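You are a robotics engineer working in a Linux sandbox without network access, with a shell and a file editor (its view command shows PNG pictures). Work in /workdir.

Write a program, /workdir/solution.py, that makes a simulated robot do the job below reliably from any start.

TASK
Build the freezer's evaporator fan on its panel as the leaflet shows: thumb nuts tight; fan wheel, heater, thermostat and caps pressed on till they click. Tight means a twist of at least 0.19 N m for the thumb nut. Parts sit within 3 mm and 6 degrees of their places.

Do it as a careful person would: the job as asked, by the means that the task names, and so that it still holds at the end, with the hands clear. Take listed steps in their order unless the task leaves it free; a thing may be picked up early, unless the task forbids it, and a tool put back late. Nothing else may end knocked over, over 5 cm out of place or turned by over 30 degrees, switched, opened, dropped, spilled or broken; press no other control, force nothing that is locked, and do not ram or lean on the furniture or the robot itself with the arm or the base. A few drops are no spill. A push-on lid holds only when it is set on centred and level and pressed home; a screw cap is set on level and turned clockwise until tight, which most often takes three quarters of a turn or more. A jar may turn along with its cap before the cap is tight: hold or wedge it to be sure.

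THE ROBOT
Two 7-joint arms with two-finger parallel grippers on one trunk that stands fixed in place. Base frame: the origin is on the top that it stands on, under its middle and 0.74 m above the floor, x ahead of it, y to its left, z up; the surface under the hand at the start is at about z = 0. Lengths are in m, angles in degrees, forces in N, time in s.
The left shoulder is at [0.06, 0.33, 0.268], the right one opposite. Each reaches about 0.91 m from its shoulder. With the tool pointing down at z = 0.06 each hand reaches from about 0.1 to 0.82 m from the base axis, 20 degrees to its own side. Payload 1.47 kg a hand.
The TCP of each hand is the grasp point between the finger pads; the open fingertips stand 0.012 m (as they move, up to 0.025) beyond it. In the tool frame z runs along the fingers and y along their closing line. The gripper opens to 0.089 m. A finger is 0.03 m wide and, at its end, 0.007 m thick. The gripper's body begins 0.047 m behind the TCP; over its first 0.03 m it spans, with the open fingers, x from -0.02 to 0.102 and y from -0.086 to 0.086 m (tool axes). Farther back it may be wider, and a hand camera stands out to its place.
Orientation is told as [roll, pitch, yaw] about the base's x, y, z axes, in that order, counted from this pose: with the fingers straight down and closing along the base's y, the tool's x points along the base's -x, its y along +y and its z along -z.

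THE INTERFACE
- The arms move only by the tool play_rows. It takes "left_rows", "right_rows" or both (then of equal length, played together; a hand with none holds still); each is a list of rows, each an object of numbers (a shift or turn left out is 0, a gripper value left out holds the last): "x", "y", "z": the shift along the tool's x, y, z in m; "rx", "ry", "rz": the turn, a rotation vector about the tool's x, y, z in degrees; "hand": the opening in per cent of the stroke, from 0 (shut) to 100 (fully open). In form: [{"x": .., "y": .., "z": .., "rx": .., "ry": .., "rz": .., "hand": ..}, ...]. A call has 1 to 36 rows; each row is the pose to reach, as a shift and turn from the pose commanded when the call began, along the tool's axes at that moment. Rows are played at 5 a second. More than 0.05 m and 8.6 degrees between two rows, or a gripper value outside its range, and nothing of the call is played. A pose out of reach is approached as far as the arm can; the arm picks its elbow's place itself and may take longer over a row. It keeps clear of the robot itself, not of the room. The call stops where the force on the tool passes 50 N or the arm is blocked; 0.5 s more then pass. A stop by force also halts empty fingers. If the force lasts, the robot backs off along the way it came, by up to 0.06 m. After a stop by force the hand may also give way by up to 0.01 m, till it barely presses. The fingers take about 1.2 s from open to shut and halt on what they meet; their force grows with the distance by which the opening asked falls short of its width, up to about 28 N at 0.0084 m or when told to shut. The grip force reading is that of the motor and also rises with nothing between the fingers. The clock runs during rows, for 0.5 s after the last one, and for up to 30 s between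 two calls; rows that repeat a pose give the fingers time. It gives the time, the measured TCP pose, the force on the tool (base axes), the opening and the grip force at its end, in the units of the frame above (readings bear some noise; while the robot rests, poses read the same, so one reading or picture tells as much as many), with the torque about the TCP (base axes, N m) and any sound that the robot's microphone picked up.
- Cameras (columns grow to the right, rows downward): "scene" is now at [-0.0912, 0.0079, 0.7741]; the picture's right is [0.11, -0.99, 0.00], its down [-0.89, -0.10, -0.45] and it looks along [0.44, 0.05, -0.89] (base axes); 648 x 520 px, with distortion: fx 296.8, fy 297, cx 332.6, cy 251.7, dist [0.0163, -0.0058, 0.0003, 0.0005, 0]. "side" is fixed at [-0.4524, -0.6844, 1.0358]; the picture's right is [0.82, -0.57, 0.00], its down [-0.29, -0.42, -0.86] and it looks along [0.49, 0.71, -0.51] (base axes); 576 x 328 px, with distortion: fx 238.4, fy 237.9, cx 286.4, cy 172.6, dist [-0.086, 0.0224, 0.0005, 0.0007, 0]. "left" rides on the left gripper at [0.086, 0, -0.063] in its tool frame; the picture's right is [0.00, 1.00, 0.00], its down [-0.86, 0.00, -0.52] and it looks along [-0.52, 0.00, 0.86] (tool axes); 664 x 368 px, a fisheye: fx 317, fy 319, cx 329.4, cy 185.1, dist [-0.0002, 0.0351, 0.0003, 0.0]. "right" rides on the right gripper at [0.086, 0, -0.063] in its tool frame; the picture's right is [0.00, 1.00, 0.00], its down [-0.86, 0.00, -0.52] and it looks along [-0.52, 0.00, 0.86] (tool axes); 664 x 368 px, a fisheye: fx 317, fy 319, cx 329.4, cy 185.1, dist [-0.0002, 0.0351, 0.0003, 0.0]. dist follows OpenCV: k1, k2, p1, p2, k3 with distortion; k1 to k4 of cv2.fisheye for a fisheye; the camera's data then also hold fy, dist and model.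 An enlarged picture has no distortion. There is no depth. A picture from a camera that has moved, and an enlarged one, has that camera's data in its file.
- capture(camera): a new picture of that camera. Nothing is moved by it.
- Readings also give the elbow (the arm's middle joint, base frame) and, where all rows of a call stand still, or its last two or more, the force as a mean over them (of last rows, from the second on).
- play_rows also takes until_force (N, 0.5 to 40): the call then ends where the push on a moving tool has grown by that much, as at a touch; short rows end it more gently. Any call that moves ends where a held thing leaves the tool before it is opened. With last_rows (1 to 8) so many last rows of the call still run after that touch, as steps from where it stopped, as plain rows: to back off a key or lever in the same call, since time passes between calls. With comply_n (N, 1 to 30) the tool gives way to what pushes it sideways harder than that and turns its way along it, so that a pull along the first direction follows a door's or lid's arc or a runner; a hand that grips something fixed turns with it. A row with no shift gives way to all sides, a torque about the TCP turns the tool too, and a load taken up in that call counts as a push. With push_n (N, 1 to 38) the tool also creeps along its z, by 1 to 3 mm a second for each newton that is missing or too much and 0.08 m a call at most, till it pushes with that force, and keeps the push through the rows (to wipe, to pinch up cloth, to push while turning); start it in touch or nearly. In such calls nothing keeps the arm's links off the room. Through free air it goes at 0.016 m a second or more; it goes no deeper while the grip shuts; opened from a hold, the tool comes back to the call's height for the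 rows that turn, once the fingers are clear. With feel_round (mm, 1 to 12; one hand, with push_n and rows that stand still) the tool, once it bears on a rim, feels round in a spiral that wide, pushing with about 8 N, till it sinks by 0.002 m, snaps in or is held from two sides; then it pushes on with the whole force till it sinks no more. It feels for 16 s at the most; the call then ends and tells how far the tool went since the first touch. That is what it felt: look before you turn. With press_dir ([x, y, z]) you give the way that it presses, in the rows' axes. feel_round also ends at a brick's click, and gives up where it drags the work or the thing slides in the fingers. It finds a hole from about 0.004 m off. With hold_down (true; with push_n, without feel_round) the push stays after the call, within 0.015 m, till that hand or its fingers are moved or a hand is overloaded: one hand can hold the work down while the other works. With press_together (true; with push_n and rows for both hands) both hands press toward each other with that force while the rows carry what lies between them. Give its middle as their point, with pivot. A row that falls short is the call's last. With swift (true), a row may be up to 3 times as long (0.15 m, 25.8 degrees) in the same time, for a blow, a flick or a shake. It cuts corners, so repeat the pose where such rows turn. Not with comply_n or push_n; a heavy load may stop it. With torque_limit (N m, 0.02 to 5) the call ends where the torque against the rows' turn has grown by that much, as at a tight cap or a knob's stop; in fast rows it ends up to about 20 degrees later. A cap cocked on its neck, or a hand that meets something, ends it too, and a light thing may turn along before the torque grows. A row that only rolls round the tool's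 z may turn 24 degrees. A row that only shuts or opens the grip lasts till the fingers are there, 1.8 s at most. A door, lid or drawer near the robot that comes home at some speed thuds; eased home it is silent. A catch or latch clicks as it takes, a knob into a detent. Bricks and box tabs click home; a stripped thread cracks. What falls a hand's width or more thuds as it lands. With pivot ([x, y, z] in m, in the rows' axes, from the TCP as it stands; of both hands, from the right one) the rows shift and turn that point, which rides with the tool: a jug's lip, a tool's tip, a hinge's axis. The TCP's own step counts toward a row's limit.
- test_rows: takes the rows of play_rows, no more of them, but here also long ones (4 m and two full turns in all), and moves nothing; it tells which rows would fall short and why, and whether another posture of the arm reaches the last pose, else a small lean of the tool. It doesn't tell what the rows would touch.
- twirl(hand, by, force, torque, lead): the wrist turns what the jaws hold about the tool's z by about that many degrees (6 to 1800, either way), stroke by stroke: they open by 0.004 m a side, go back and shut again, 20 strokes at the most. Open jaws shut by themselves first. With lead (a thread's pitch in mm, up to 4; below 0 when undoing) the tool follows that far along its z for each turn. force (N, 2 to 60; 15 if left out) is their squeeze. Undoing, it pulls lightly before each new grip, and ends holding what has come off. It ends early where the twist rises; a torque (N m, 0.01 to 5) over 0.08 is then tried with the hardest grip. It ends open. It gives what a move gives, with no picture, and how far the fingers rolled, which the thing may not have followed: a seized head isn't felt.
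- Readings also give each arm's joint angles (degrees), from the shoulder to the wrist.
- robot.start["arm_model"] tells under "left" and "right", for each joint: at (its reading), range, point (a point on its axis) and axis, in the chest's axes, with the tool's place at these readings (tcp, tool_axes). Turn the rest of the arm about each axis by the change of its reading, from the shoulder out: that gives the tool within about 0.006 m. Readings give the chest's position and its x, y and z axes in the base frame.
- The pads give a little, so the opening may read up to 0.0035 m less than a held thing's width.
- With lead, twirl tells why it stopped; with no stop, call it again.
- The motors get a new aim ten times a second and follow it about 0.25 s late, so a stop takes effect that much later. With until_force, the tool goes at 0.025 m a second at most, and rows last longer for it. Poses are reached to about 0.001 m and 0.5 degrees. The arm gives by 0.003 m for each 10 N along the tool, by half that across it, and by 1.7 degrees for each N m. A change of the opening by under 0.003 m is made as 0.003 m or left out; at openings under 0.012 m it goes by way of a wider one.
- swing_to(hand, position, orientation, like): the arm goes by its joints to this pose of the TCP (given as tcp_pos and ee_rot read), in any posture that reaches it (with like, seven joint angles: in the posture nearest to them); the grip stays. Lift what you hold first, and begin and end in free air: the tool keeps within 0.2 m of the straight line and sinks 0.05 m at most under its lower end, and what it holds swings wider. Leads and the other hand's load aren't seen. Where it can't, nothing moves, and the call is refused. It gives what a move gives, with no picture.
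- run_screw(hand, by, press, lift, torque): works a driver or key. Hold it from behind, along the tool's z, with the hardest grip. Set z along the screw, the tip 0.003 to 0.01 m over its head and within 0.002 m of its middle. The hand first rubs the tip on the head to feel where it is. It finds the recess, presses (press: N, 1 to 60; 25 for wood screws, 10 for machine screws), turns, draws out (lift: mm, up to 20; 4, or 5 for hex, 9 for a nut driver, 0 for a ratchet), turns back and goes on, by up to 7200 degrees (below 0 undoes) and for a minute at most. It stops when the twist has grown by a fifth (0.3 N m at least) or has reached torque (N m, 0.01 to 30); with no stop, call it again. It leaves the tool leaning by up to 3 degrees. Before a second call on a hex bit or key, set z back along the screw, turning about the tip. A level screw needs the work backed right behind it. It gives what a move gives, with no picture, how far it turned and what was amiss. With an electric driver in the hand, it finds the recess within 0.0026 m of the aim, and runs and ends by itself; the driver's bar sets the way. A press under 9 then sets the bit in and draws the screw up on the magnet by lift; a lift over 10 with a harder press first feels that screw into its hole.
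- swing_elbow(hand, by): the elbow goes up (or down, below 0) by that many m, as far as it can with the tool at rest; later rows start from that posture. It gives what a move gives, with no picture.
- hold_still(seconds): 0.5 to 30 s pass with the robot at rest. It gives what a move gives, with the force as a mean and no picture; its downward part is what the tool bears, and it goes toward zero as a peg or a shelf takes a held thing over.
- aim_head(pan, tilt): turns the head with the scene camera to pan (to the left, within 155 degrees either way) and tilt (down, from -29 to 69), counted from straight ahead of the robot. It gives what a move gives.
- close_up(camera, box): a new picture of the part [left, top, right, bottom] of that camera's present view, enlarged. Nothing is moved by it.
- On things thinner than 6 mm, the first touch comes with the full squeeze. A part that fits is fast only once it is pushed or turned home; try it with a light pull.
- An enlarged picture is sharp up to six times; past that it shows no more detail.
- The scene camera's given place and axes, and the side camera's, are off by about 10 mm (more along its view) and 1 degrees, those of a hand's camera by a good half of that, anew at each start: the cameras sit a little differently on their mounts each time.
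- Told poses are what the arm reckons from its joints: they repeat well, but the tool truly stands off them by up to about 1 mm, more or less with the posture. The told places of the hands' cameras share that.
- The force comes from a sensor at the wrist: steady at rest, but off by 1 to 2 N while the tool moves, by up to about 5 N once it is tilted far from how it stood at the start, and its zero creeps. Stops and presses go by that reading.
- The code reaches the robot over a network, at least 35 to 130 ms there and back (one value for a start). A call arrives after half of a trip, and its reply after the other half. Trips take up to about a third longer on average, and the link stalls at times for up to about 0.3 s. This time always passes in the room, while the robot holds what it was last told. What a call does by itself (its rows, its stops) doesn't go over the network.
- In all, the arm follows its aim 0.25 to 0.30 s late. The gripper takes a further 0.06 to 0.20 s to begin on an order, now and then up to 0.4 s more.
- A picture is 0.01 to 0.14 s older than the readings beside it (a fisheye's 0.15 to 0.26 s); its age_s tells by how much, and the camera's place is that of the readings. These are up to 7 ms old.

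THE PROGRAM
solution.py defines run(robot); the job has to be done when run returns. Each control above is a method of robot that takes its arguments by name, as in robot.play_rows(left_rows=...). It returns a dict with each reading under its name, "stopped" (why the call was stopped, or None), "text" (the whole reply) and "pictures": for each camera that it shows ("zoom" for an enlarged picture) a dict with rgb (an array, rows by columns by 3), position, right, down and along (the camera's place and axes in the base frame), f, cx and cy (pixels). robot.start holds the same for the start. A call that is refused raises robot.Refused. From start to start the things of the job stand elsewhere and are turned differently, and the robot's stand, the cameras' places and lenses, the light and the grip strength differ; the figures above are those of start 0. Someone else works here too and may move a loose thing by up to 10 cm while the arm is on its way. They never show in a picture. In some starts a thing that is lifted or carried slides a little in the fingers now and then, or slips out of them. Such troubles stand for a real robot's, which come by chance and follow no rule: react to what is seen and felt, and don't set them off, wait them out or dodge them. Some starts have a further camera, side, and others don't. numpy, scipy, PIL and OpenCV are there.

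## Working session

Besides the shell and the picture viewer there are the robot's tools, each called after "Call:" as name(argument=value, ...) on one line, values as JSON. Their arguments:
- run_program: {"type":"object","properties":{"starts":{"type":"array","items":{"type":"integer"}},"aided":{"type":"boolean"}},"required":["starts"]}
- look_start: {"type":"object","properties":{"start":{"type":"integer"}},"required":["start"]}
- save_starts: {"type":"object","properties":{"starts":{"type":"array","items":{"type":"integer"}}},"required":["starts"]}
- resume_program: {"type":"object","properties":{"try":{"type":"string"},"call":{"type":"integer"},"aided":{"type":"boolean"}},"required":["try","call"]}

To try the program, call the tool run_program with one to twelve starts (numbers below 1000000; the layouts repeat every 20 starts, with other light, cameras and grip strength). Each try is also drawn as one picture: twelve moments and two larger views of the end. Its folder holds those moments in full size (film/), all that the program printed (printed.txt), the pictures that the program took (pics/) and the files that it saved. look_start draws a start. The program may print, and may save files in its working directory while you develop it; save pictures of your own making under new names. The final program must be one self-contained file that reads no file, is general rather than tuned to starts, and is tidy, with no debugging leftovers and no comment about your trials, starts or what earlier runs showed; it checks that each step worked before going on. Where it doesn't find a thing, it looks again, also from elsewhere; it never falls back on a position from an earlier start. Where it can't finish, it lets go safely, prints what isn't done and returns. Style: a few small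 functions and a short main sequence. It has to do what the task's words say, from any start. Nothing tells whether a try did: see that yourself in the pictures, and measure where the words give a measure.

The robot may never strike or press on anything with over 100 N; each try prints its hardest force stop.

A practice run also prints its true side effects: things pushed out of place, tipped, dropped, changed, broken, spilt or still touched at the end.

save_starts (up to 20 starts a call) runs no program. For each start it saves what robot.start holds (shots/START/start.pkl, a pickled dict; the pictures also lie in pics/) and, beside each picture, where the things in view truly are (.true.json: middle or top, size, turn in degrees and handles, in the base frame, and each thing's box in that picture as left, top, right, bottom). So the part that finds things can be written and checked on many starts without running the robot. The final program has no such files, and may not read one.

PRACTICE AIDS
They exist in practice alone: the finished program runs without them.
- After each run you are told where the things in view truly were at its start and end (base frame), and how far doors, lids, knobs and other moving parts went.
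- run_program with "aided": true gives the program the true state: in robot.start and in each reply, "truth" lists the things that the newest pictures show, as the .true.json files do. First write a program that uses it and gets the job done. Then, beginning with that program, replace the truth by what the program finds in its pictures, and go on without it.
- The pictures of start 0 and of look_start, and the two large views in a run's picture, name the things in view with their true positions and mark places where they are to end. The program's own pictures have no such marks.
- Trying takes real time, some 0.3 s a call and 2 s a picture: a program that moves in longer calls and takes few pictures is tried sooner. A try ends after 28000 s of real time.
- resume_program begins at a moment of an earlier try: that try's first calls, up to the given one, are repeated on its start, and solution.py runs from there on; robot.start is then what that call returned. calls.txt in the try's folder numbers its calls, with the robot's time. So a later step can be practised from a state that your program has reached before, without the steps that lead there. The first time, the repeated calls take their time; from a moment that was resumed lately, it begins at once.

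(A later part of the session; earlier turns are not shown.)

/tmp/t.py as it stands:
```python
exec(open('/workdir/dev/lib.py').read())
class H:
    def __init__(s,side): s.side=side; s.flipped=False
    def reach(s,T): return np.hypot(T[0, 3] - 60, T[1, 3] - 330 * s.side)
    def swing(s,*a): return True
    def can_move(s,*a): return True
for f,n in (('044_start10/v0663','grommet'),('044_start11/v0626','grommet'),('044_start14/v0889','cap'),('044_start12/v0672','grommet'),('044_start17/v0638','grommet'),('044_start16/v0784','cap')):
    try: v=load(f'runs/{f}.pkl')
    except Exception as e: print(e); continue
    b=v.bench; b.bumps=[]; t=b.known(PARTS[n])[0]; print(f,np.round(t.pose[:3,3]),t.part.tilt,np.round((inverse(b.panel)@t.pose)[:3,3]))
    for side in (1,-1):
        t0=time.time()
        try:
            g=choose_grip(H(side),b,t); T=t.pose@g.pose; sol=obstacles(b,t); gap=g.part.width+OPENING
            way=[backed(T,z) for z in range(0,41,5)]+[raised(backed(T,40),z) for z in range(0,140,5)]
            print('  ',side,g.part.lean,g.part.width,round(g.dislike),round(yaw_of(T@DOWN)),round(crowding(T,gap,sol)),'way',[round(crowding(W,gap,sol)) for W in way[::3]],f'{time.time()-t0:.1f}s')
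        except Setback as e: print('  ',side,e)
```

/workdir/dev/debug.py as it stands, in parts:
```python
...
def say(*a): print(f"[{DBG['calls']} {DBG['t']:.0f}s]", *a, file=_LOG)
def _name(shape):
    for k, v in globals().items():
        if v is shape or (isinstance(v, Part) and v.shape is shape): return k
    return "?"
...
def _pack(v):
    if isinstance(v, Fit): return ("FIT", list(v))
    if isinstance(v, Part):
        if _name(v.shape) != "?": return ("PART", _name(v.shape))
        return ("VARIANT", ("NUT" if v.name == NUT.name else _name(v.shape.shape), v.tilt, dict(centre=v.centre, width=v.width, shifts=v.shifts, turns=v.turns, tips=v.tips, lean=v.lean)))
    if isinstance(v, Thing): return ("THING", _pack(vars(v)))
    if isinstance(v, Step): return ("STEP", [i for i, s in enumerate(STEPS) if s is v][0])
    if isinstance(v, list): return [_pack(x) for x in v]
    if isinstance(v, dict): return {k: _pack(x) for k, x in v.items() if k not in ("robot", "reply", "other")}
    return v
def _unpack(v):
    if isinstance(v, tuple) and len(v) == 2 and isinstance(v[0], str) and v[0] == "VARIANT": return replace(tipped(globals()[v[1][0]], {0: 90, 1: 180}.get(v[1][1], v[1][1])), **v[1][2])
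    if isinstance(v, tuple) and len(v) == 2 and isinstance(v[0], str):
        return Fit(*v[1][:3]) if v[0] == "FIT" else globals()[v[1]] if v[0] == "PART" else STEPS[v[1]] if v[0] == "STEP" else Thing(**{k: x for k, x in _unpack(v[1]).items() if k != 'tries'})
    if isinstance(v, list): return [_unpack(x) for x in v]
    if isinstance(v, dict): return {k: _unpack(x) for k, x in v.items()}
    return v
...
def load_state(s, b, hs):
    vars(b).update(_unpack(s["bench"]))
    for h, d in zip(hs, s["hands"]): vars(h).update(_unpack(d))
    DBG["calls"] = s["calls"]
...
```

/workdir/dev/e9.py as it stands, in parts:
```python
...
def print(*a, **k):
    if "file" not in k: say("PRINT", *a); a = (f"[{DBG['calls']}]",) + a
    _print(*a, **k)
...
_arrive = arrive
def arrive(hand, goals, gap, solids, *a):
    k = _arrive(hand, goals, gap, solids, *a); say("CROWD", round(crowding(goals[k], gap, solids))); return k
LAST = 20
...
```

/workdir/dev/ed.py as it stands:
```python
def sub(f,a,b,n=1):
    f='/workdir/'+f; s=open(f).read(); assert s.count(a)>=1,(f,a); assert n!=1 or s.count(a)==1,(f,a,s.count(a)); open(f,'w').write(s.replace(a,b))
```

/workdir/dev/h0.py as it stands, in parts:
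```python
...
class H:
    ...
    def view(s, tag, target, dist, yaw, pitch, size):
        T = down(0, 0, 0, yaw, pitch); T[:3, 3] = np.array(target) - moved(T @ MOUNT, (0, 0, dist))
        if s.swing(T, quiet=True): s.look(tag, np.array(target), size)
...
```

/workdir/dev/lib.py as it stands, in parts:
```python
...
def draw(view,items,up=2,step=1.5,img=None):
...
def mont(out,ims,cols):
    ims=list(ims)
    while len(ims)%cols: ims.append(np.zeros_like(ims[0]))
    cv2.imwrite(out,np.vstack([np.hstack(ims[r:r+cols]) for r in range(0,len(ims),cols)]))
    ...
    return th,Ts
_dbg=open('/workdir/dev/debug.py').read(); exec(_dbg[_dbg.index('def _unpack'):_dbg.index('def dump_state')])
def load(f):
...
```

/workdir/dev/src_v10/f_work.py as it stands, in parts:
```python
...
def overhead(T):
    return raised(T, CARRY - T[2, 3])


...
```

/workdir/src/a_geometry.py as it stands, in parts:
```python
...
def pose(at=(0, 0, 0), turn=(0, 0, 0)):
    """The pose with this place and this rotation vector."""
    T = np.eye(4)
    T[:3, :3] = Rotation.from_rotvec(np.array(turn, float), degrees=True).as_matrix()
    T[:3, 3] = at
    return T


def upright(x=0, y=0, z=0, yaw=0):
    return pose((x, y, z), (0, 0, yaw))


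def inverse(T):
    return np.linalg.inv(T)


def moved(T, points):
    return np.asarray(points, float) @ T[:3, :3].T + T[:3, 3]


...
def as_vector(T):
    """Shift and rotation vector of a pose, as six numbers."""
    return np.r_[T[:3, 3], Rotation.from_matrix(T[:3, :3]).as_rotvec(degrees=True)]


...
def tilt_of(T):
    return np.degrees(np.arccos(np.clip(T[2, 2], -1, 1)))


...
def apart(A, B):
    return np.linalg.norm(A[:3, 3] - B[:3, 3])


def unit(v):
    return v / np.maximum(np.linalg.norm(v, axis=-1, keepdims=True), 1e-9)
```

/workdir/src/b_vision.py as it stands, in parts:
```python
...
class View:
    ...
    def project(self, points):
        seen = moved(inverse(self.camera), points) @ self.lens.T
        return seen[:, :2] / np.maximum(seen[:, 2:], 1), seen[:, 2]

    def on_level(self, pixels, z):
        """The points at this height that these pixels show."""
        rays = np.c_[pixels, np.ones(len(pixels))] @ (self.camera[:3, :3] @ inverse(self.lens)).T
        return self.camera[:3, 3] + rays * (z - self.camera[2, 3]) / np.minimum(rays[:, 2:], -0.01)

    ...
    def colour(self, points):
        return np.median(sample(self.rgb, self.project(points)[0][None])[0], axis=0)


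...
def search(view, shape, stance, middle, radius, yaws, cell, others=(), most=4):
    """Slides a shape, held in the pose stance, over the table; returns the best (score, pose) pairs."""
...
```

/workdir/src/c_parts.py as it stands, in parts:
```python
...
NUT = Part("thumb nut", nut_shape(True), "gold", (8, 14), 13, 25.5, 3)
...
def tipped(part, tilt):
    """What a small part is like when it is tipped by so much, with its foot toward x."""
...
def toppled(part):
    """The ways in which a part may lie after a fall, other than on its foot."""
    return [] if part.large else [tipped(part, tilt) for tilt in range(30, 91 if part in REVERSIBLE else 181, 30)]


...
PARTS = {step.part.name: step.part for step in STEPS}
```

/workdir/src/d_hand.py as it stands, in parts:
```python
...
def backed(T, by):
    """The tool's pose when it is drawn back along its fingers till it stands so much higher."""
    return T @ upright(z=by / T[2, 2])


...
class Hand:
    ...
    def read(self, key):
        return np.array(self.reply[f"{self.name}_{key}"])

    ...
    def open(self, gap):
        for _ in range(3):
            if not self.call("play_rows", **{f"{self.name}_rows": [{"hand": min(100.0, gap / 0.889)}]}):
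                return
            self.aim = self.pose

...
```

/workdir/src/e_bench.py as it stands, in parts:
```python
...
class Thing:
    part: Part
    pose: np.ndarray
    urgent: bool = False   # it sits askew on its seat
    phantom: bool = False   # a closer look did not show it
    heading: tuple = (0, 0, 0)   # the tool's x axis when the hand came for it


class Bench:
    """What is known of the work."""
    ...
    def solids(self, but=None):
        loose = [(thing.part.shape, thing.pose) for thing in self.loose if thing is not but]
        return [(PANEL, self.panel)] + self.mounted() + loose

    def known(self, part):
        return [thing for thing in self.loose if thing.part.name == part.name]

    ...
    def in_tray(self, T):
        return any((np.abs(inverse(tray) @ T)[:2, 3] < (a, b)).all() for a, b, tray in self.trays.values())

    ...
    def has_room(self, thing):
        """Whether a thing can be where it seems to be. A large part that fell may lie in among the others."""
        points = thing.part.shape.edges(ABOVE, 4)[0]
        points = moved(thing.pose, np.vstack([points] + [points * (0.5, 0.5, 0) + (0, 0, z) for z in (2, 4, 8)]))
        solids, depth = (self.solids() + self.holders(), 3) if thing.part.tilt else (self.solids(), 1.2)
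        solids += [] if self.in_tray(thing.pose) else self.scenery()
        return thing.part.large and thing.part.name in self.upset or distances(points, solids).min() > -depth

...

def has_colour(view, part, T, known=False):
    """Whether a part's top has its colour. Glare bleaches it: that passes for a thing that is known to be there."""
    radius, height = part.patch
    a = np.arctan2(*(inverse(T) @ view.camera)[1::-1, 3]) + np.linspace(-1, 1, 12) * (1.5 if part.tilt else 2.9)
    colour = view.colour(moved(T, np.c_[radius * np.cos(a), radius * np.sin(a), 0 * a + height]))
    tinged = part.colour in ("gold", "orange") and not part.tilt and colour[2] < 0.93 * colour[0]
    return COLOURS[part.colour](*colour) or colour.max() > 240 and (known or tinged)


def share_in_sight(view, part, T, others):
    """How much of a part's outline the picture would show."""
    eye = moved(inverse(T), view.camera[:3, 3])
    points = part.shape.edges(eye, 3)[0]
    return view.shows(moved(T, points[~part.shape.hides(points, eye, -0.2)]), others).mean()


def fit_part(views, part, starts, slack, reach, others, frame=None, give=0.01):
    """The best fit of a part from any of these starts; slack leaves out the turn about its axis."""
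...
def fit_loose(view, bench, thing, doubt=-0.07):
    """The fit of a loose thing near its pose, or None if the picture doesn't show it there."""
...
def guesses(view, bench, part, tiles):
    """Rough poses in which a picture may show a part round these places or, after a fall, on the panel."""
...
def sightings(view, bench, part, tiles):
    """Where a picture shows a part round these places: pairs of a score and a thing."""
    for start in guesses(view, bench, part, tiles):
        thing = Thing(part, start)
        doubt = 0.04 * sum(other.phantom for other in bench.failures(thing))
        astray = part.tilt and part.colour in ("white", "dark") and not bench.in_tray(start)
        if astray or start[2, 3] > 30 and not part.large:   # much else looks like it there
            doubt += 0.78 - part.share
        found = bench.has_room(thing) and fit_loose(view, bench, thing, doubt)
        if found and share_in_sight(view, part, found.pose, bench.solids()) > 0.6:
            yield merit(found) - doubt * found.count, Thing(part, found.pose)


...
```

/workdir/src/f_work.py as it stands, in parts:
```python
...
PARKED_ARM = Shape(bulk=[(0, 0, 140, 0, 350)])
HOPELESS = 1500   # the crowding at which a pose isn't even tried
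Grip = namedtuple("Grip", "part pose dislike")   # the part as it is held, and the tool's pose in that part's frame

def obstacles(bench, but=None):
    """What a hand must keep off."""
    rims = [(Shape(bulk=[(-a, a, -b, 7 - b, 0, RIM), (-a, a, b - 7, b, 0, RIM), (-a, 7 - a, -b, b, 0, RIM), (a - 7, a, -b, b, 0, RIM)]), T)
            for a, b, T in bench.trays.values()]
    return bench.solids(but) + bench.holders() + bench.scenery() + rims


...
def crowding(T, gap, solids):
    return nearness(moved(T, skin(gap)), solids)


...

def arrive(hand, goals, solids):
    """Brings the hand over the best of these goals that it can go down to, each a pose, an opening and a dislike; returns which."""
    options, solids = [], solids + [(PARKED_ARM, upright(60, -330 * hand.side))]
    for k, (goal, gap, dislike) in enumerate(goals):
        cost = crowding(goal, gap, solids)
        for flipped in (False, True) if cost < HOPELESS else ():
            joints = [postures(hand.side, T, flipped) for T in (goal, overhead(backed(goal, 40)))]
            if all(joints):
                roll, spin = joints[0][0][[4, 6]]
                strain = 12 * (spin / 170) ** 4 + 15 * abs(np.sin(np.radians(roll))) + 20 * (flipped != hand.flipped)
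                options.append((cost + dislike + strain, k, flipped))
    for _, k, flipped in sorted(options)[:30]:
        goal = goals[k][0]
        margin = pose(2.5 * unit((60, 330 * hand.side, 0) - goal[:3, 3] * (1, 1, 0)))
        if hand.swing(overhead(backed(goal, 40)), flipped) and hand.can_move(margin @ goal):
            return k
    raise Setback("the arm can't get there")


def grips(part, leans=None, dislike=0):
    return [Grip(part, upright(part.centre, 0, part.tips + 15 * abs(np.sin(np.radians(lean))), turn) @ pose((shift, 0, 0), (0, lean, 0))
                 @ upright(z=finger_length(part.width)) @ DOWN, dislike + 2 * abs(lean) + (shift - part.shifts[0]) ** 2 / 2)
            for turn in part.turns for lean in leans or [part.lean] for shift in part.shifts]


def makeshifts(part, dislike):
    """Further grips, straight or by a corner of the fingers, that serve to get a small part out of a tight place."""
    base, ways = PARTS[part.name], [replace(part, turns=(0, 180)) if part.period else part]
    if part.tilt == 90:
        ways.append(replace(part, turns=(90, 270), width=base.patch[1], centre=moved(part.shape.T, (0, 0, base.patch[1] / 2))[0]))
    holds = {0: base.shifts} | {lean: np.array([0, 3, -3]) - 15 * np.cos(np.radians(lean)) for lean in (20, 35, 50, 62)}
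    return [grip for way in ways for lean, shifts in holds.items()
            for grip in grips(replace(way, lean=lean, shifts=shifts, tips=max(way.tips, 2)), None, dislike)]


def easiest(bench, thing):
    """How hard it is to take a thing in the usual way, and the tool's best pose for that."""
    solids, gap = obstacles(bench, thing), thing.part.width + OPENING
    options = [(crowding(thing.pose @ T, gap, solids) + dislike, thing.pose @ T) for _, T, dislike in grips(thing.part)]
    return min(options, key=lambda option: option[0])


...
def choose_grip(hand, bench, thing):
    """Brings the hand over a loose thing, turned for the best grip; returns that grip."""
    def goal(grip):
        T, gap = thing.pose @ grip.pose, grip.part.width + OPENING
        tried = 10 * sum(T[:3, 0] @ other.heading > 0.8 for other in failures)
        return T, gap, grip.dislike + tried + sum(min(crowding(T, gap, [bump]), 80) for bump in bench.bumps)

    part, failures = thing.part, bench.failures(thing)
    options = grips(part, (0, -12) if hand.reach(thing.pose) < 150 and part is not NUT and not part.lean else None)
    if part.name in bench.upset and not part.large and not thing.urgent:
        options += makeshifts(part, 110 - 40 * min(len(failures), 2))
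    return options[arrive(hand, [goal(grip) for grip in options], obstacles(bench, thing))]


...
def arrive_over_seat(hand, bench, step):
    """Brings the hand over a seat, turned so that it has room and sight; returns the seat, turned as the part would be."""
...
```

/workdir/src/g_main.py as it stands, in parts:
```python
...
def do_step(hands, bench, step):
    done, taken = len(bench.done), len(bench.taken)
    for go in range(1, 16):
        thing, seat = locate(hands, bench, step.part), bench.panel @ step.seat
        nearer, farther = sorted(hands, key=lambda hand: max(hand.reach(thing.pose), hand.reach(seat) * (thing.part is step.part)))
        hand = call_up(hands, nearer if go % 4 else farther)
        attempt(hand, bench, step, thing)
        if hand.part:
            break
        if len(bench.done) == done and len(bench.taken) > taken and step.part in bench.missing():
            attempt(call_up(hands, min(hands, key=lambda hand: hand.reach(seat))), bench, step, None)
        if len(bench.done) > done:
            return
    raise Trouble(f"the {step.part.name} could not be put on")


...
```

```bash
cd /workdir; cat /tmp/c1.txt; echo; cat /tmp/c2.txt
```

```text
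35 81 {0: 408, 20: 543, 35: 186, 50: 24, 62: 41, 70: 43, -25: 224}
110 -16 {0: 140, 20: 35, 35: 57, 50: 921, 62: 1200, 70: 1383, -25: 58}
-79 46 {0: 612, 20: 1224, 35: 929, 50: 98, 62: 56, 70: 42, -25: 980}
22 -66 {0: 647, 20: 324, 35: 55, 50: 120, 62: 313, 70: 314, -25: 248}
-37 -43 {0: 684, 20: 2283, 35: 2067, 50: 1969, 62: 612, 70: 1342, -25: 2686, 'narrow': (563, 62)}
141 40 {0: 1201, 20: 831, 35: 1378, 50: 1336, 62: 1809, 70: 2119, -25: 1183, 'narrow': (1045, 35)}
-20 -61 {0: 701, 20: 280, 35: 40, 50: 1330, 62: 1381, 70: 1186, -25: 206}
36 -69 {0: 610, 20: 1154, 35: 889, 50: 301, 62: 686, 70: 162, -25: 1136, 'narrow': (258, 70)}
98 20 {0: 373, 20: 53, 35: 53, 50: 202, 62: 1150, 70: 1179, -25: 31}
-76 5 {0: 141, 20: 1138, 35: 57, 50: 19, 62: 13, 70: 12, -25: 62}
-70 25 {0: 632, 20: 1499, 35: 354, 50: 83, 62: 47, 70: 20, -25: 1597}
54 -43 {0: 649, 20: 935, 35: 1563, 50: 380, 62: 797, 70: 840, -25: 916, 'narrow': (409, 50)}
-50 58 {0: 731, 20: 1080, 35: 1666, 50: 803, 62: 410, 70: 338, -25: 1838, 'narrow': (666, 70)}
100 -56 {0: 437, 20: 311, 35: 434, 50: 151, 62: 1087, 70: 1429, -25: 38}
-40 -75 {0: 655, 20: 1666, 35: 2154, 50: 876, 62: 15, 70: 860, -25: 483}
-21 -89 {0: 459, 20: 268, 35: 305, 50: 982, 62: 13, 70: 1708, -25: 213}
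84 60 {0: 409, 20: 268, 35: 248, 50: 61, 62: 469, 70: 1087, -25: 46}
-34 25 {0: 6015, 20: 5439, 35: 6969, 50: 6011, 62: 4002, 70: 2207, -25: 5734, 'narrow': (1992, 70)}
-79 31 {0: 436, 20: 883, 35: 109, 50: 39, 62: 22, 70: 19, -25: 348}
109 69 {0: 428, 20: 60, 35: 205, 50: 436, 62: 790, 70: 472, -25: 60}
110 -79 {0: 445, 20: 40, 35: 43, 50: 324, 62: 76, 70: 33, -25: 49}
-46 -22 {0: 1483, 20: 4110, 35: 4668, 50: 2242, 62: 2343, 70: 2266, -25: 4527, 'narrow': (1501, 0)}
77 -58 {0: 603, 20: 1084, 35: 291, 50: 73, 62: 218, 70: 600, -25: 328}
-84 -43 {0: 752, 20: 1959, 35: 3081, 50: 2023, 62: 143, 70: 19, -25: 2390}
-60 24 {0: 746, 20: 1405, 35: 1037, 50: 953, 62: 438, 70: 142, -25: 1228, 'narrow': (90, 70)}
85 28 {0: 410, 20: 68, 35: 29, 50: 53, 62: 337, 70: 429, -25: 32}
-68 -44 {0: 625, 20: 1789, 35: 3334, 50: 2589, 62: 2663, 70: 1272, -25: 2374, 'narrow': (626, 0)}
79 -67 {0: 436, 20: 1176, 35: 285, 50: 65, 62: 91, 70: 367, -25: 270}
-11 -34 {0: 1470, 20: 2553, 35: 2846, 50: 2071, 62: 2215, 70: 2060, -25: 3227, 'narrow': (1468, 0)}
143 49 {0: 1170, 20: 1535, 35: 1608, 50: 1066, 62: 961, 70: 672, -25: 1389, 'narrow': (920, 50)}
93 17 {0: 274, 20: 33, 35: 34, 50: 61, 62: 1185, 70: 1365, -25: 19}
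30 -52 {0: 947, 20: 1639, 35: 937, 50: 919, 62: 574, 70: 684, -25: 955, 'narrow': (389, 50)}
34 51 {0: 893, 20: 2256, 35: 1759, 50: 1103, 62: 1667, 70: 1238, -25: 1915, 'narrow': (709, 70)}
-41 -19 {0: 2926, 20: 4522, 35: 5214, 50: 2690, 62: 2365, 70: 1826, -25: 4710, 'narrow': (2145, 70)}
113 -20 {0: 507, 20: 39, 35: 310, 50: 1254, 62: 1279, 70: 2179, -25: 68}
62 35 {0: 799, 20: 1473, 35: 1043, 50: 393, 62: 176, 70: 76, -25: 1277}
-12 -19 {0: 5277, 20: 7871, 35: 4191, 50: 3035, 62: 2792, 70: 2813, -25: 6935, 'narrow': (2803, 62)}
-38 88 {0: 435, 20: 383, 35: 112, 50: 13, 62: 12, 70: 76, -25: 34}
31 85 {0: 262, 20: 85, 35: 40, 50: 23, 62: 13, 70: 25, -25: 44}
20 -23 {0: 3495, 20: 4929, 35: 4514, 50: 2651, 62: 2232, 70: 3218, -25: 5903, 'narrow': (3143, 62)}
-55 -50 {0: 623, 20: 2124, 35: 2945, 50: 2547, 62: 3162, 70: 1306, -25: 3152, 'narrow': (624, 0)}
-67 83 {0: 434, 20: 859, 35: 331, 50: 38, 62: 50, 70: 52, -25: 75}
-77 -56 {0: 1192, 20: 1731, 35: 2428, 50: 2157, 62: 607, 70: 219, -25: 2434, 'narrow': (230, 70)}
49 -61 {0: 880, 20: 1365, 35: 1287, 50: 229, 62: 170, 70: 183, -25: 1639, 'narrow': (187, 62)}
84 -40 {0: 438, 20: 1191, 35: 886, 50: 132, 62: 222, 70: 430, -25: 516, 'narrow': (118, 50)}

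35 81 {0: 1098, 20: 1449, 35: 1259, 50: 27, 62: 18, 70: 32, -25: 572}
110 -16 {0: 1022, 20: 570, 35: 2082, 50: 3875, 62: 4430, 70: 3751, -25: 1785, 'narrow': (553, 20)}
-79 46 {0: 1209, 20: 1711, 35: 2115, 50: 1914, 62: 1836, 70: 863, -25: 1687, 'narrow': (783, 70)}
22 -66 {0: 1473, 20: 770, 35: 424, 50: 131, 62: 13, 70: 95, -25: 531}
-37 -43 {0: 2824, 20: 2731, 35: 4640, 50: 1844, 62: 1497, 70: 1713, -25: 2603, 'narrow': (935, 62)}
-20 -61 {0: 3934, 20: 4408, 35: 2818, 50: 132, 62: 64, 70: 51, -25: 3633}
36 -69 {0: 983, 20: 2365, 35: 4041, 50: 166, 62: 30, 70: 96, -25: 1425}
98 20 {0: 1157, 20: 549, 35: 231, 50: 506, 62: 1244, 70: 1337, -25: 46}
-76 5 {0: 730, 20: 4112, 35: 2339, 50: 2022, 62: 2021, 70: 2259, -25: 272, 'narrow': (729, 0)}
-70 25 {0: 1457, 20: 2153, 35: 3179, 50: 2243, 62: 2180, 70: 2066, -25: 1858, 'narrow': (1457, 0)}
54 -43 {0: 1223, 20: 4036, 35: 4716, 50: 4359, 62: 5325, 70: 5264, -25: 1221, 'narrow': (1223, 0)}
-50 58 {0: 1180, 20: 1753, 35: 3213, 50: 3359, 62: 1421, 70: 1752, -25: 1564, 'narrow': (1153, 62)}
100 -56 {0: 816, 20: 901, 35: 2830, 50: 2761, 62: 2592, 70: 5286, -25: 48}
-40 -75 {0: 936, 20: 1934, 35: 1637, 50: 151, 62: 3004, 70: 2868, -25: 1742, 'narrow': (151, 50)}
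-21 -89 {0: 620, 20: 1589, 35: 487, 50: 19, 62: 13, 70: 154, -25: 168}
84 60 {0: 691, 20: 1703, 35: 1901, 50: 1861, 62: 1544, 70: 1095, -25: 730, 'narrow': (692, 0)}
-79 31 {0: 1522, 20: 4123, 35: 2399, 50: 1144, 62: 1504, 70: 2042, -25: 2740, 'narrow': (1193, 50)}
110 -79 {0: 600, 20: 22, 35: 1853, 50: 972, 62: 860, 70: 990, -25: 21}
-46 -22 {0: 4271, 20: 5835, 35: 6268, 50: 2987, 62: 4859, 70: 3972, -25: 4492, 'narrow': (2790, 50)}
-84 -43 {0: 1182, 20: 1764, 35: 1370, 50: 970, 62: 2021, 70: 2021, -25: 542, 'narrow': (1278, 0)}
-60 24 {0: 1233, 20: 3595, 35: 3939, 50: 3572, 62: 3711, 70: 3336, -25: 2101, 'narrow': (1233, 0)}
85 28 {0: 1171, 20: 484, 35: 409, 50: 50, 62: 596, 70: 2637, -25: 135}
-68 -44 {0: 1089, 20: 1823, 35: 4081, 50: 2366, 62: 1575, 70: 132, -25: 2316, 'narrow': (156, 70)}
-11 -34 {0: 4916, 20: 5894, 35: 4812, 50: 3894, 62: 7791, 70: 6765, -25: 5095, 'narrow': (3674, 50)}
143 49 {0: 2196, 20: 3525, 35: 2408, 50: 2712, 62: 6173, 70: 8508, -25: 2964, 'narrow': (2459, 50)}
93 17 {0: 1041, 20: 359, 35: 173, 50: 299, 62: 1303, 70: 1434, -25: 42}
77 0 {0: 940, 20: 1839, 35: 2519, 50: 2528, 62: 3685, 70: 8568, -25: 983, 'narrow': (939, 0)}
30 -52 {0: 1907, 20: 3776, 35: 809, 50: 304, 62: 192, 70: 185, -25: 2177, 'narrow': (184, 70)}
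96 5 {0: 1091, 20: 347, 35: 209, 50: 713, 62: 1294, 70: 1512, -25: 83}
142 -18 {0: 1350, 20: 595, 35: 1654, 50: 2554, 62: 1997, 70: 2314, -25: 1379, 'narrow': (540, 20)}
-41 -19 {0: 6602, 20: 5151, 35: 4530, 50: 5163, 62: 3830, 70: 4079, -25: 5018, 'narrow': (3540, 62)}
62 35 {0: 1780, 20: 2234, 35: 2623, 50: 1358, 62: 1388, 70: 9087, -25: 1905, 'narrow': (1278, 50)}
-12 -19 {0: 6093, 20: 8721, 35: 8302, 50: 4925, 62: 3614, 70: 2399, -25: 8355, 'narrow': (2861, 70)}
-38 88 {0: 653, 20: 1615, 35: 408, 50: 37, 62: 22, 70: 19, -25: 659}
31 85 {0: 766, 20: 550, 35: 365, 50: 22, 62: 13, 70: 19, -25: 84}
91 -10 {0: 557, 20: 1194, 35: 156, 50: 35, 62: 828, 70: 2140, -25: 45}
150 -43 {0: 861, 20: 954, 35: 1939, 50: 2483, 62: 3253, 70: 3489, -25: 2212, 'narrow': (485, 0)}
20 -23 {0: 6194, 20: 8741, 35: 8343, 50: 3992, 62: 2429, 70: 2285, -25: 9970, 'narrow': (2236, 70)}
-67 83 {0: 682, 20: 1794, 35: 1311, 50: 417, 62: 14, 70: 20, -25: 417}
97 5 {0: 578, 20: 388, 35: 407, 50: 3001, 62: 3369, 70: 3544, -25: 106}
-77 -56 {0: 1202, 20: 2815, 35: 3078, 50: 1856, 62: 1521, 70: 2022, -25: 1583, 'narrow': (1106, 0)}
84 -40 {0: 1135, 20: 2628, 35: 2175, 50: 280, 62: 978, 70: 1325, -25: 2523, 'narrow': (268, 50)}
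-57 -25 {0: 1835, 20: 4619, 35: 6932, 50: 3361, 62: 2172, 70: 2830, -25: 4404, 'narrow': (1828, 0)}
56 -43 {0: 1754, 20: 2038, 35: 2403, 50: 2114, 62: 2082, 70: 4365, -25: 1842, 'narrow': (1665, 50)}
-17 -72 {0: 3787, 20: 4648, 35: 431, 50: 17, 62: 12, 70: 21, -25: 2013}
68 19 {0: 3268, 20: 6085, 35: 3395, 50: 2502, 62: 2072, 70: 2117, -25: 5019, 'narrow': (1751, 62)}
6 -86 {0: 390, 20: 721, 35: 315, 50: 3165, 62: 12, 70: 90, -25: 104}
-34 -15 {0: 6815, 20: 8005, 35: 7424, 50: 7404, 62: 6043, 70: 5851, -25: 8328, 'narrow': (5177, 62)}
-54 -20 {0: 3068, 20: 5198, 35: 6705, 50: 5243, 62: 3606, 70: 3310, -25: 4080, 'narrow': (3019, 70)}
63 21 {0: 3545, 20: 7095, 35: 4695, 50: 2789, 62: 1817, 70: 2640, -25: 4822, 'narrow': (2125, 62)}
105 52 {0: 1265, 20: 861, 35: 1303, 50: 1226, 62: 2440, 70: 4067, -25: 398, 'narrow': (775, 20)}
73 35 {0: 1332, 20: 1760, 35: 2188, 50: 110, 62: 142, 70: 1377, -25: 1914}
-79 -78 {0: 680, 20: 1475, 35: 2414, 50: 1025, 62: 80, 70: 258, -25: 1282}
67 80 {0: 928, 20: 1644, 35: 1446, 50: 794, 62: 676, 70: 216, -25: 1146, 'narrow': (208, 70)}
92 -78 {0: 574, 20: 1366, 35: 986, 50: 377, 62: 190, 70: 228, -25: 43}
32 -14 {0: 6429, 20: 7101, 35: 6743, 50: 6727, 62: 8772, 70: 9999, -25: 8175, 'narrow': (6671, 0)}
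142 -8 {0: 1427, 20: 1281, 35: 3284, 50: 3407, 62: 3629, 70: 3617, -25: 1460, 'narrow': (1216, 20)}
-72 -21 {0: 3196, 20: 5013, 35: 2878, 50: 2045, 62: 2031, 70: 1931, -25: 5309, 'narrow': (1364, 70)}
61 -45 {0: 1366, 20: 2912, 35: 5598, 50: 4689, 62: 3021, 70: 1870, -25: 2309, 'narrow': (864, 70)}
-70 -81 {0: 661, 20: 2197, 35: 1641, 50: 456, 62: 20, 70: 94, -25: 634}
-53 87 {0: 673, 20: 2124, 35: 2758, 50: 169, 62: 31, 70: 19, -25: 747}
1 -79 {0: 592, 20: 562, 35: 434, 50: 179, 62: 53, 70: 102, -25: 360}
-22 -39 {0: 7035, 20: 7154, 35: 2950, 50: 2309, 62: 4997, 70: 3929, -25: 6442, 'narrow': (2263, 50)}
90 -67 {0: 694, 20: 1820, 35: 3306, 50: 2282, 62: 3915, 70: 3053, -25: 809, 'narrow': (692, 0)}
110 -58 {0: 1849, 20: 1322, 35: 3166, 50: 3297, 62: 3086, 70: 2668, -25: 1092, 'narrow': (1272, 20)}
-39 -46 {0: 1952, 20: 2691, 35: 3897, 50: 1748, 62: 1455, 70: 1456, -25: 2519, 'narrow': (1062, 70)}
111 -81 {0: 781, 20: 20, 35: 2028, 50: 1481, 62: 1380, 70: 1478, -25: 21}
106 76 {0: 623, 20: 54, 35: 107, 50: 1525, 62: 1546, 70: 1654, -25: 61}
64 -21 {0: 1694, 20: 4444, 35: 3449, 50: 950, 62: 799, 70: 1186, -25: 2666, 'narrow': (317, 62)}
```

```bash
cd /workdir; kill -- -$(cat /tmp/bash_jobs.1000/27d416078607/pid) 2>/dev/null; cat > /tmp/p.py <<'E'
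exec(open('/workdir/dev/ed.py').read())
sub('src/f_work.py','''HOPELESS = 1500   # the crowding at which a pose isn't even tried
''','''TIGHT, HOPELESS = 350, 1500   # the crowdings from which a pose is tried only as a last resort, and not at all
''')
sub('src/f_work.py','def arrive(hand, goals, solids):','def arrive(hand, goals, solids, limit=HOPELESS):')
sub('src/f_work.py','if cost < HOPELESS else ():','if cost < limit else ():')
sub('src/f_work.py','''        goal = goals[k][0]
        margin = pose(2.5 * unit((60, 330 * hand.side, 0) - goal[:3, 3] * (1, 1, 0)))
        if hand.swing(overhead(backed(goal, 40)), flipped) and hand.can_move(margin @ goal):
''','''        goal, gap, _ = goals[k]
        entrance, margin = backed(goal, 40), pose(2.5 * unit((60, 330 * hand.side, 0) - goal[:3, 3] * (1, 1, 0)))
        if crowding(entrance, gap, solids) < limit and hand.swing(overhead(entrance), flipped) and hand.can_move(margin @ goal):
''')
sub('src/f_work.py','dislike + 2 * abs(lean) + (shift','dislike + min(2 * abs(lean), 60) + (shift')
sub('src/f_work.py','''    holds = {0: base.shifts} | {lean: np.array([0, 3, -3]) - 15 * np.cos(np.radians(lean)) for lean in (20, 35, 50, 62)}
    return [grip for way in ways for lean, shifts in holds.items()
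''','''    corners = {lean: np.array([0, 3, -3]) - 15 * np.sign(lean) * np.cos(np.radians(lean)) for lean in (-25, 20, 35, 50, 62)}
    return [grip for way in ways for lean, shifts in {0: base.shifts, **corners}.items()
''')
sub('src/f_work.py','''    return options[arrive(hand, [goal(grip) for grip in options], obstacles(bench, thing))]
''','''    try:
        return options[arrive(hand, [goal(grip) for grip in options], obstacles(bench, thing), TIGHT if thing.refusals < 2 else HOPELESS)]
    except Setback:
        thing.refusals += 1
        thing.phantom = thing.refusals > 3
        if thing.phantom:
            bench.loose.remove(thing)
        raise
''')
sub('src/e_bench.py','''    phantom: bool = False   # a closer look did not show it
''','''    phantom: bool = False   # a closer look did not show it, or could not be had
    refusals: int = 0   # how often a hand has found no way to it
''')
sub('src/g_main.py','nearer if go % 4 else farther','farther if thing.refusals % 2 or go % 4 == 0 else nearer')
sub('src/g_main.py','range(1, 16)','range(1, 25)')
s=open('dev/e9.py').read()
s=s.replace('''def arrive(hand, goals, gap, solids, *a):
    k = _arrive(hand, goals, gap, solids, *a); say("CROWD", round(crowding(goals[k], gap, solids))); return k''','''def arrive(hand, goals, solids, *a):
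    k = _arrive(hand, goals, solids, *a); say("CROWD", round(crowding(*goals[k][:2], solids)), "dislike", round(goals[k][2]), "lean", round(180 - tilt_of(goals[k][0]))); return k''')
open('dev/e9.py','w').write(s)
s=open('dev/debug.py').read()
s=s.replace('''        if _name(v.shape) != "?": return ("PART", _name(v.shape))
        return ("VARIANT", ("NUT" if v.name == NUT.name else _name(v.shape.shape), v.tilt,''','''        if v is PARTS[v.name]: return ("PART", _name(v.shape))
        return ("VARIANT2", (_name(PARTS[v.name].shape), v.tilt,''')
s=s.replace('''def _unpack(v):
''','''def _unpack(v):
    if isinstance(v, tuple) and len(v) == 2 and isinstance(v[0], str) and v[0] == "VARIANT2": return replace(tipped(globals()[v[1][0]], v[1][1]) if v[1][1] else globals()[v[1][0]], **v[1][2])
''')
s=s.replace('''for k, x in v.items() if k not in ("robot", "reply", "other")}''','''for k, x in v.items() if k not in ("robot", "reply", "other", "bumps")}''')
s=s.replace('''    vars(b).update(_unpack(s["bench"]))
''','''    vars(b).update(_unpack(s["bench"])); b.bumps = []
''')
open('dev/debug.py','w').write(s)
E
python3 /tmp/p.py; python3 /tmp/t.py; ls shots | head -30 | tr '\n' ' '
```

```text
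044_start10/v0663 [383.  18.  11.] 0 [63. 48. 11.]
   1 the arm can't get there
   -1 the arm can't get there
044_start11/v0626 [239. -53.  11.] 0 [102. -71.  10.]
   1 -25 16 164 135 24 way [24, 4, 2, 2, 2, 2, 2, 2, 2, 2, 2, 2, 2] 9.4s
   -1 -25 16 164 135 24 way [24, 4, 2, 2, 2, 2, 2, 2, 2, 2, 2, 2, 2] 9.4s
044_start14/v0889 [361. 149.  11.] 0 [-54. -87.  12.]
   1 62 15 170 105 9 way [9, 1, 2, 2, 2, 2, 2, 2, 2, 2, 2, 2, 2] 9.0s
   -1 -25 15 164 -75 88 way [88, 8, 2, 2, 1, 1, 2, 2, 2, 1, 2, 2, 2] 8.8s
044_start12/v0672 [ 233. -138.    0.] 90 [224. -68.   1.]
   1 the arm can't get there
   -1 -25 16 164 87 49 way [49, 23, 1, 1, 1, 1, 1, 1, 1, 1, 2, 2, 2] 0.9s
044_start17/v0638 [343.   9.  11.] 0 [18. 87. 11.]
   1 -25 16 164 135 14 way [14, 1, 1, 1, 1, 1, 1, 1, 1, 1, 2, 2, 2] 9.2s
   -1 20 16 154 -45 15 way [15, 2, 2, 1, 1, 1, 1, 1, 1, 1, 2, 2, 2] 9.3s
044_start16/v0784 [373. 179.   0.] 0 [ -13. -140.    0.]
   1 0 15 0 -75 13 way [13, 6, 1, 1, 1, 2, 2, 2, 2, 2, 2, 2, 2] 5.5s
   -1 0 15 0 -75 13 way [13, 6, 1, 1, 1, 2, 2, 2, 2, 2, 2, 2, 2] 5.4s
0 1 10 11 12 13 14 15 16 17 18 19 2 3 4 5 6 7 8 9 
```

```bash
cd /workdir; cat > dev/plan.py <<'E'
import os; os.environ['OPENBLAS_NUM_THREADS']='1'
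exec(open('/workdir/dev/lib.py').read())
import sys,re
class H:
    def __init__(s,side): s.side=side; s.flipped=False; s.mount=MOUNT
    def reach(s,T): return np.hypot(T[0, 3] - 60, T[1, 3] - 330 * s.side)
    def swing(s,T,f): s.flipped=f; return True
    def can_move(s,*a): return True
runs={}
for f in sorted(glob.glob('runs/0[34]*/s_0.pkl')): runs[int(re.search(r'start(\d+)',f)[1])%20]=f
_a=arrive; log=[]
def arrive(hand,goals,solids,*a):
    k=_a(hand,goals,solids,*a); log.append(round(crowding(*goals[k][:2],solids))); return k
for L,f in sorted(runs.items()):
    b=Bench(); vars(b).update(_unpack(pickle.load(open(f,'rb'))['bench'])); hs=[H(1),H(-1)]; out=[]; t0=time.time()
    for step in STEPS:
        if b.known(step.part):
            t=min(b.known(step.part),key=lambda t:easiest(b,t)[0]); seat=b.panel@step.seat
            h=min(hs,key=lambda h:max(h.reach(t.pose),h.reach(seat)))
            try:
                g=choose_grip(h,b,t); b.loose.remove(t); b.taken.append(t); h.held=inverse(g.pose); arrive_over_seat(h,b,step)
                if max(log[-2:])>90: out.append(f'{step.part.name}{log[-2:]}')
            except Setback as e: out.append(f'{step.part.name} REFUSED')
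        else: out.append(f'({step.part.name}?)')
        b.done.append(step)
    print(L,f.split('/')[1],f'{time.time()-t0:.0f}s',*out,flush=True)
E
nohup python3 dev/plan.py > /tmp/plan.txt 2>&1 &
cat > /tmp/t2.py <<'E'
import os; os.environ['OPENBLAS_NUM_THREADS']='1'
exec(open('/workdir/dev/lib.py').read())
ims=[]
for f,px,z,tilts in (('044_start13/v0662',(305,335),138,(120,135,150)),('044_start11/v0929',(298,226),19,(90,))):
    v=load(f'runs/{f}.pkl'); b=v.bench; P=v.on_level(np.array([px]),z)[0]; print(f,P, np.median(v.rgb.reshape(-1,3),0))
    for tilt in tilts:
        p=tipped(CAP,tilt); zc=p.shape.T[2,3]; c=moved(p.shape.T,(0,0,9.5))
        fs=[fit_part([v],p,[upright(P[0],P[1],z-c[2],yaw)],(3,3,1.5,.1,.1),3,b.solids()) for yaw in range(0,360,20)]
        fd=max(fs,key=merit); print(tilt,fd.share,fd.count,as_vector(fd.pose),b.has_room(Thing(p,fd.pose)),has_colour(v,p,fd.pose),v.colour(moved(fd.pose,c)+np.random.randn(9,3)),share_in_sight(v,p,fd.pose,b.solids()))
        im=draw(v,[(p.shape,fd.pose)],up=4,step=1); ims.append(im[px[1]*4-200:px[1]*4+200,px[0]*4-200:px[0]*4+200])
mont('viz/a.png',ims,4)
E
python3 /tmp/t2.py
```

```text
044_start13/v0662 [421.35  92.54 138.  ] [129. 135. 137.]
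120 0.4823529411764706 85 [420.47  92.29 127.96   0.    -0.    11.51] True True [133.76 135.32 127.04] 1.0
135 0.6891891891891891 74 [ 422.38   93.04  128.28   -0.01   -0.   -108.35] True True [167.96 170.96 161.09] 1.0
150 0.3780487804878049 82 [ 421.58   94.46  127.75    0.      0.   -171.85] True True [171.91 174.91 163.91] 1.0
044_start11/v0929 [217.1   -2.69  19.  ] [117. 124. 129.]
90 0.6 70 [216.9   -1.38  11.77   0.    -0.    55.29] True True [161.73 158.12 143.73] 1.0
```

View /workdir/viz/a.png

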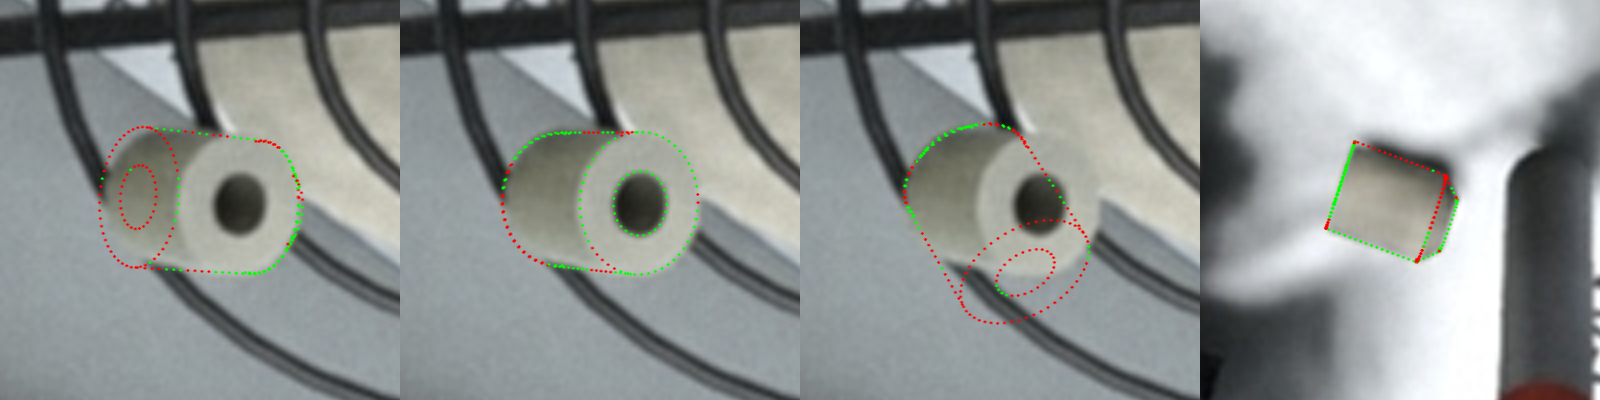

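```bash
cd /workdir; cat > /tmp/t2.py <<'E'
import os; os.environ['OPENBLAS_NUM_THREADS']='1'
exec(open('/workdir/dev/lib.py').read())
cv2.setNumThreads(1)
def tiles_of(view):
    middle=view.tool[:2,3]
    pixels = view.project(np.c_[TILES, np.zeros(len(TILES))])[0] / view.rgb.shape[1::-1]
    return TILES[(np.abs(pixels - 0.5) < 0.6).all(1) & (np.hypot(*(TILES - middle).T) < 230)]
def warmth(view,part,T):
    a=np.arange(16)*np.pi/8; c=moved(part.shape.T,(0,0,9.5))
    inner,outer=(view.colour(moved(T,c+np.c_[r*np.cos(a),r*np.sin(a),0*a])) for r in (4,part.size+7))
    return inner[0]/inner[2]/(outer[0]/outer[2])
for r,lo,hi,true in (('044_start11',929,1025,(217,-2)),('044_start13',735,796,(422,93))):
  fs=[f for f in sorted(glob.glob(f'runs/{r}/v*.pkl')) if lo<=int(f[-8:-4])<=hi]
  fs=[f for f in fs if load(f).tool[2,3]>230 and np.hypot(*(load(f).tool[:2,3]-true))<260][:7]
  for f in fs:
    v=load(f); b=v.bench; b.loose=[]; b.failed=[]; b.upset.add('cap'); out=[]; t0=time.time()
    for p in toppled(CAP):
        for T in guesses(v,b,p,tiles_of(v)):
            t=Thing(p,T); fd=b.has_room(t) and fit_loose(v,b,t,0.5-p.share)
            if fd and share_in_sight(v,p,fd.pose,b.solids())>0.6 and not any(apart(o[1].pose,fd.pose)<4 and o[0]==p.tilt for o in out): out.append((p.tilt,fd,warmth(v,p,fd.pose)))
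    print(f[5:],f'{time.time()-t0:.0f}s',len(out),'warm>1.04:',*[f"{'TRUE' if np.hypot(*(fd.pose[:2,3]-true))<12 else ''}{k}:{fd.share:.2f}/{fd.count}/{w:.2f}@{np.round(fd.pose[:3,3]).astype(int)}" for k,fd,w in out if w>1.04 or np.hypot(*(fd.pose[:2,3]-true))<12],flush=True)
E
timeout 560 python3 /tmp/t2.py; cat /tmp/plan.txt
```

```text
044_start11/v0929.pkl 16s 11 warm>1.04: 30:0.55/80/1.05@[220  66 134] 60:0.52/83/1.06@[248  55 135] 150:0.52/67/1.11@[220  65 134]
044_start11/v0944.pkl 10s 1 warm>1.04: 120:0.70/165/1.07@[216  49 103]
044_start11/v0945.pkl 14s 7 warm>1.04: 60:0.57/69/1.11@[229  39 103] 120:0.66/79/1.06@[163  34 103]
044_start11/v0973.pkl 15s 3 warm>1.04: 90:0.54/87/1.04@[233 129 135]
044_start11/v0983.pkl 17s 3 warm>1.04:
044_start11/v1020.pkl 16s 2 warm>1.04:
044_start13/v0735.pkl 14s 2 warm>1.04:
044_start13/v0739.pkl 17s 14 warm>1.04: 150:0.59/37/1.05@[354 135  12]
044_start13/v0742.pkl 16s 21 warm>1.04: 60:0.61/67/1.13@[428  15 103] 90:0.76/55/1.04@[419 138  11] 120:0.52/64/1.06@[494  48  11] 120:0.62/73/1.12@[429  13 103] 150:0.51/69/1.14@[410  29 103]
044_start13/v0745.pkl 10s 11 warm>1.04: 30:0.53/83/1.12@[379  82 135] 60:0.51/79/1.13@[421  71 135] 120:0.56/64/1.17@[422  69 135] 150:0.63/57/1.05@[427  28 104] 150:0.59/46/1.06@[378  29 103]
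044_start13/v0749.pkl 14s 23 warm>1.04: 60:0.58/59/1.28@[391  25 103] 90:0.76/45/1.48@[380  24 103] 120:0.51/53/1.27@[389  24 103] 150:0.58/45/1.32@[389  26 103] TRUE150:0.59/71/1.14@[429  93 135] 180:0.53/45/1.23@[382  25 103]
044_start13/v0753.pkl 18s 21 warm>1.04: 60:0.71/62/1.05@[296  -2  11] 120:0.67/51/1.07@[308 -12  11] 120:0.73/66/1.04@[302 100  12] 120:0.79/47/1.08@[318 115  12] 120:0.74/47/1.29@[274  46  11]
044_start13/v0756.pkl 13s 10 warm>1.04: 60:0.52/67/1.11@[432 108 135] 90:0.70/60/1.06@[426  68 135] 180:0.53/55/1.06@[440   5 102]
0 043_start0 39s bush[1, 97]
1 043_start1 44s bush[1, 97]
2 043_start2 43s bush[1, 97]
3 043_start3 44s bush[1, 97]
4 043_start4 41s bush[1, 97]/tmp/t2.py:11: RuntimeWarning: invalid value encountered in scalar divide
  return inner[0]/inner[2]/(outer[0]/outer[2])
```

```bash
cd /workdir; cat > /tmp/p.py <<'E'
exec(open('/workdir/dev/ed.py').read())
s=open('src/e_bench.py').read()
a=s.index('def has_colour'); b=s.index('def share_in_sight')
s=s[:a]+'''def has_colour(view, part, T, known=False):
    """Whether a part's top has its colour. Glare bleaches it: that passes for a thing that is known to be there."""
    def ring(radius, arc):
        a = np.arctan2(*(inverse(T) @ view.camera)[1::-1, 3]) + np.linspace(-arc, arc, 12)
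        return view.colour(moved(T, np.c_[radius * np.cos(a), radius * np.sin(a), 0 * a + part.patch[1]])) + 1

    colour = ring(part.patch[0], 1.5 if part.tilt else 2.9)
    if part.tilt and part.colour == "white":   # it is warmer than the greys round it
        round_it = ring(part.size + 8, 2.9)
        if colour[0] / colour[2] < 1.04 * round_it[0] / round_it[2] and not known:
            return False
    tinged = part.colour in ("gold", "orange") and not part.tilt and colour[2] < 0.93 * colour[0]
    return COLOURS[part.colour](*colour) or colour.max() > 240 and (known or tinged)


'''+s[b:]
open('src/e_bench.py','w').write(s)
sub('src/e_bench.py','''        astray = part.tilt and part.colour in ("white", "dark") and not bench.in_tray(start)
        if astray or start[2, 3] > 30 and not part.large:   # much else looks like it there
            doubt += 0.78 - part.share
''','''        if start[2, 3] > 30 and not part.large:   # much else looks like it there
            doubt += 0.78 - part.share
        elif part.tilt and not bench.in_tray(start):
            doubt += {"white": 0.1, "dark": 0.3}.get(part.colour, 0) if part.tilt == 90 else 0.15
''')
E
python3 /tmp/p.py; grep -H -E "SEEN (cap|spacer) tilt (90|180)|TRUTH" runs/043*/log.txt runs/03[5789]*/log.txt 2>/dev/null | grep -E "TRUTH.*/(8[0-9]|9[0-9]|1[0-9][0-9])" | sed 's/  */ /g' | awk '{k=$0; sub(/^[^ ]* [^ ]* /,"",k); if(k!=p) print; p=k}' | cut -c1-170 | head -40; grep -H "DROP.*\(cap\|spacer\)" runs/0*/log.txt | sed 's/  */ /g' | cut -c1-100
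```

```text
runs/044_start10/log.txt:[38 120s] DROP 0 spacer path [-171.39 63.3 187.92 -0.11 0.09 60.23]
runs/044_start11/log.txt:[66 172s] DROP 1 spacer lift [-68.95 423.74 105.59 0.16 0.12 34.42]
runs/044_start11/log.txt:[915 2182s] DROP 18 cap path [ 51.74 -34.72 216.55 -0.22 0.07 -169.98]
runs/044_start13/log.txt:[657 1378s] DROP 17 cap path [-17.41 -25.18 216.2 -0.04 0.24 9.93]
runs/044_start14/log.txt:[780 1853s] DROP 16 cap path [-54.39 -87.51 216.81 0.15 -0.1 49.94]
runs/044_start15/log.txt:[916 2329s] DROP 18 cap lift [ 109.63 -330.76 201.13 0.27 -0.13 -169.4 ]
runs/044_start16/log.txt:[683 1399s] DROP 16 cap path [ -17.17 -141.44 217.78 -0.09 -0.09 49.91]
runs/044_start16/log.txt:[802 1694s] DROP 19 cap lift [ -13.91 -141.59 177.74 -0.02 -0.06 176.72]
```

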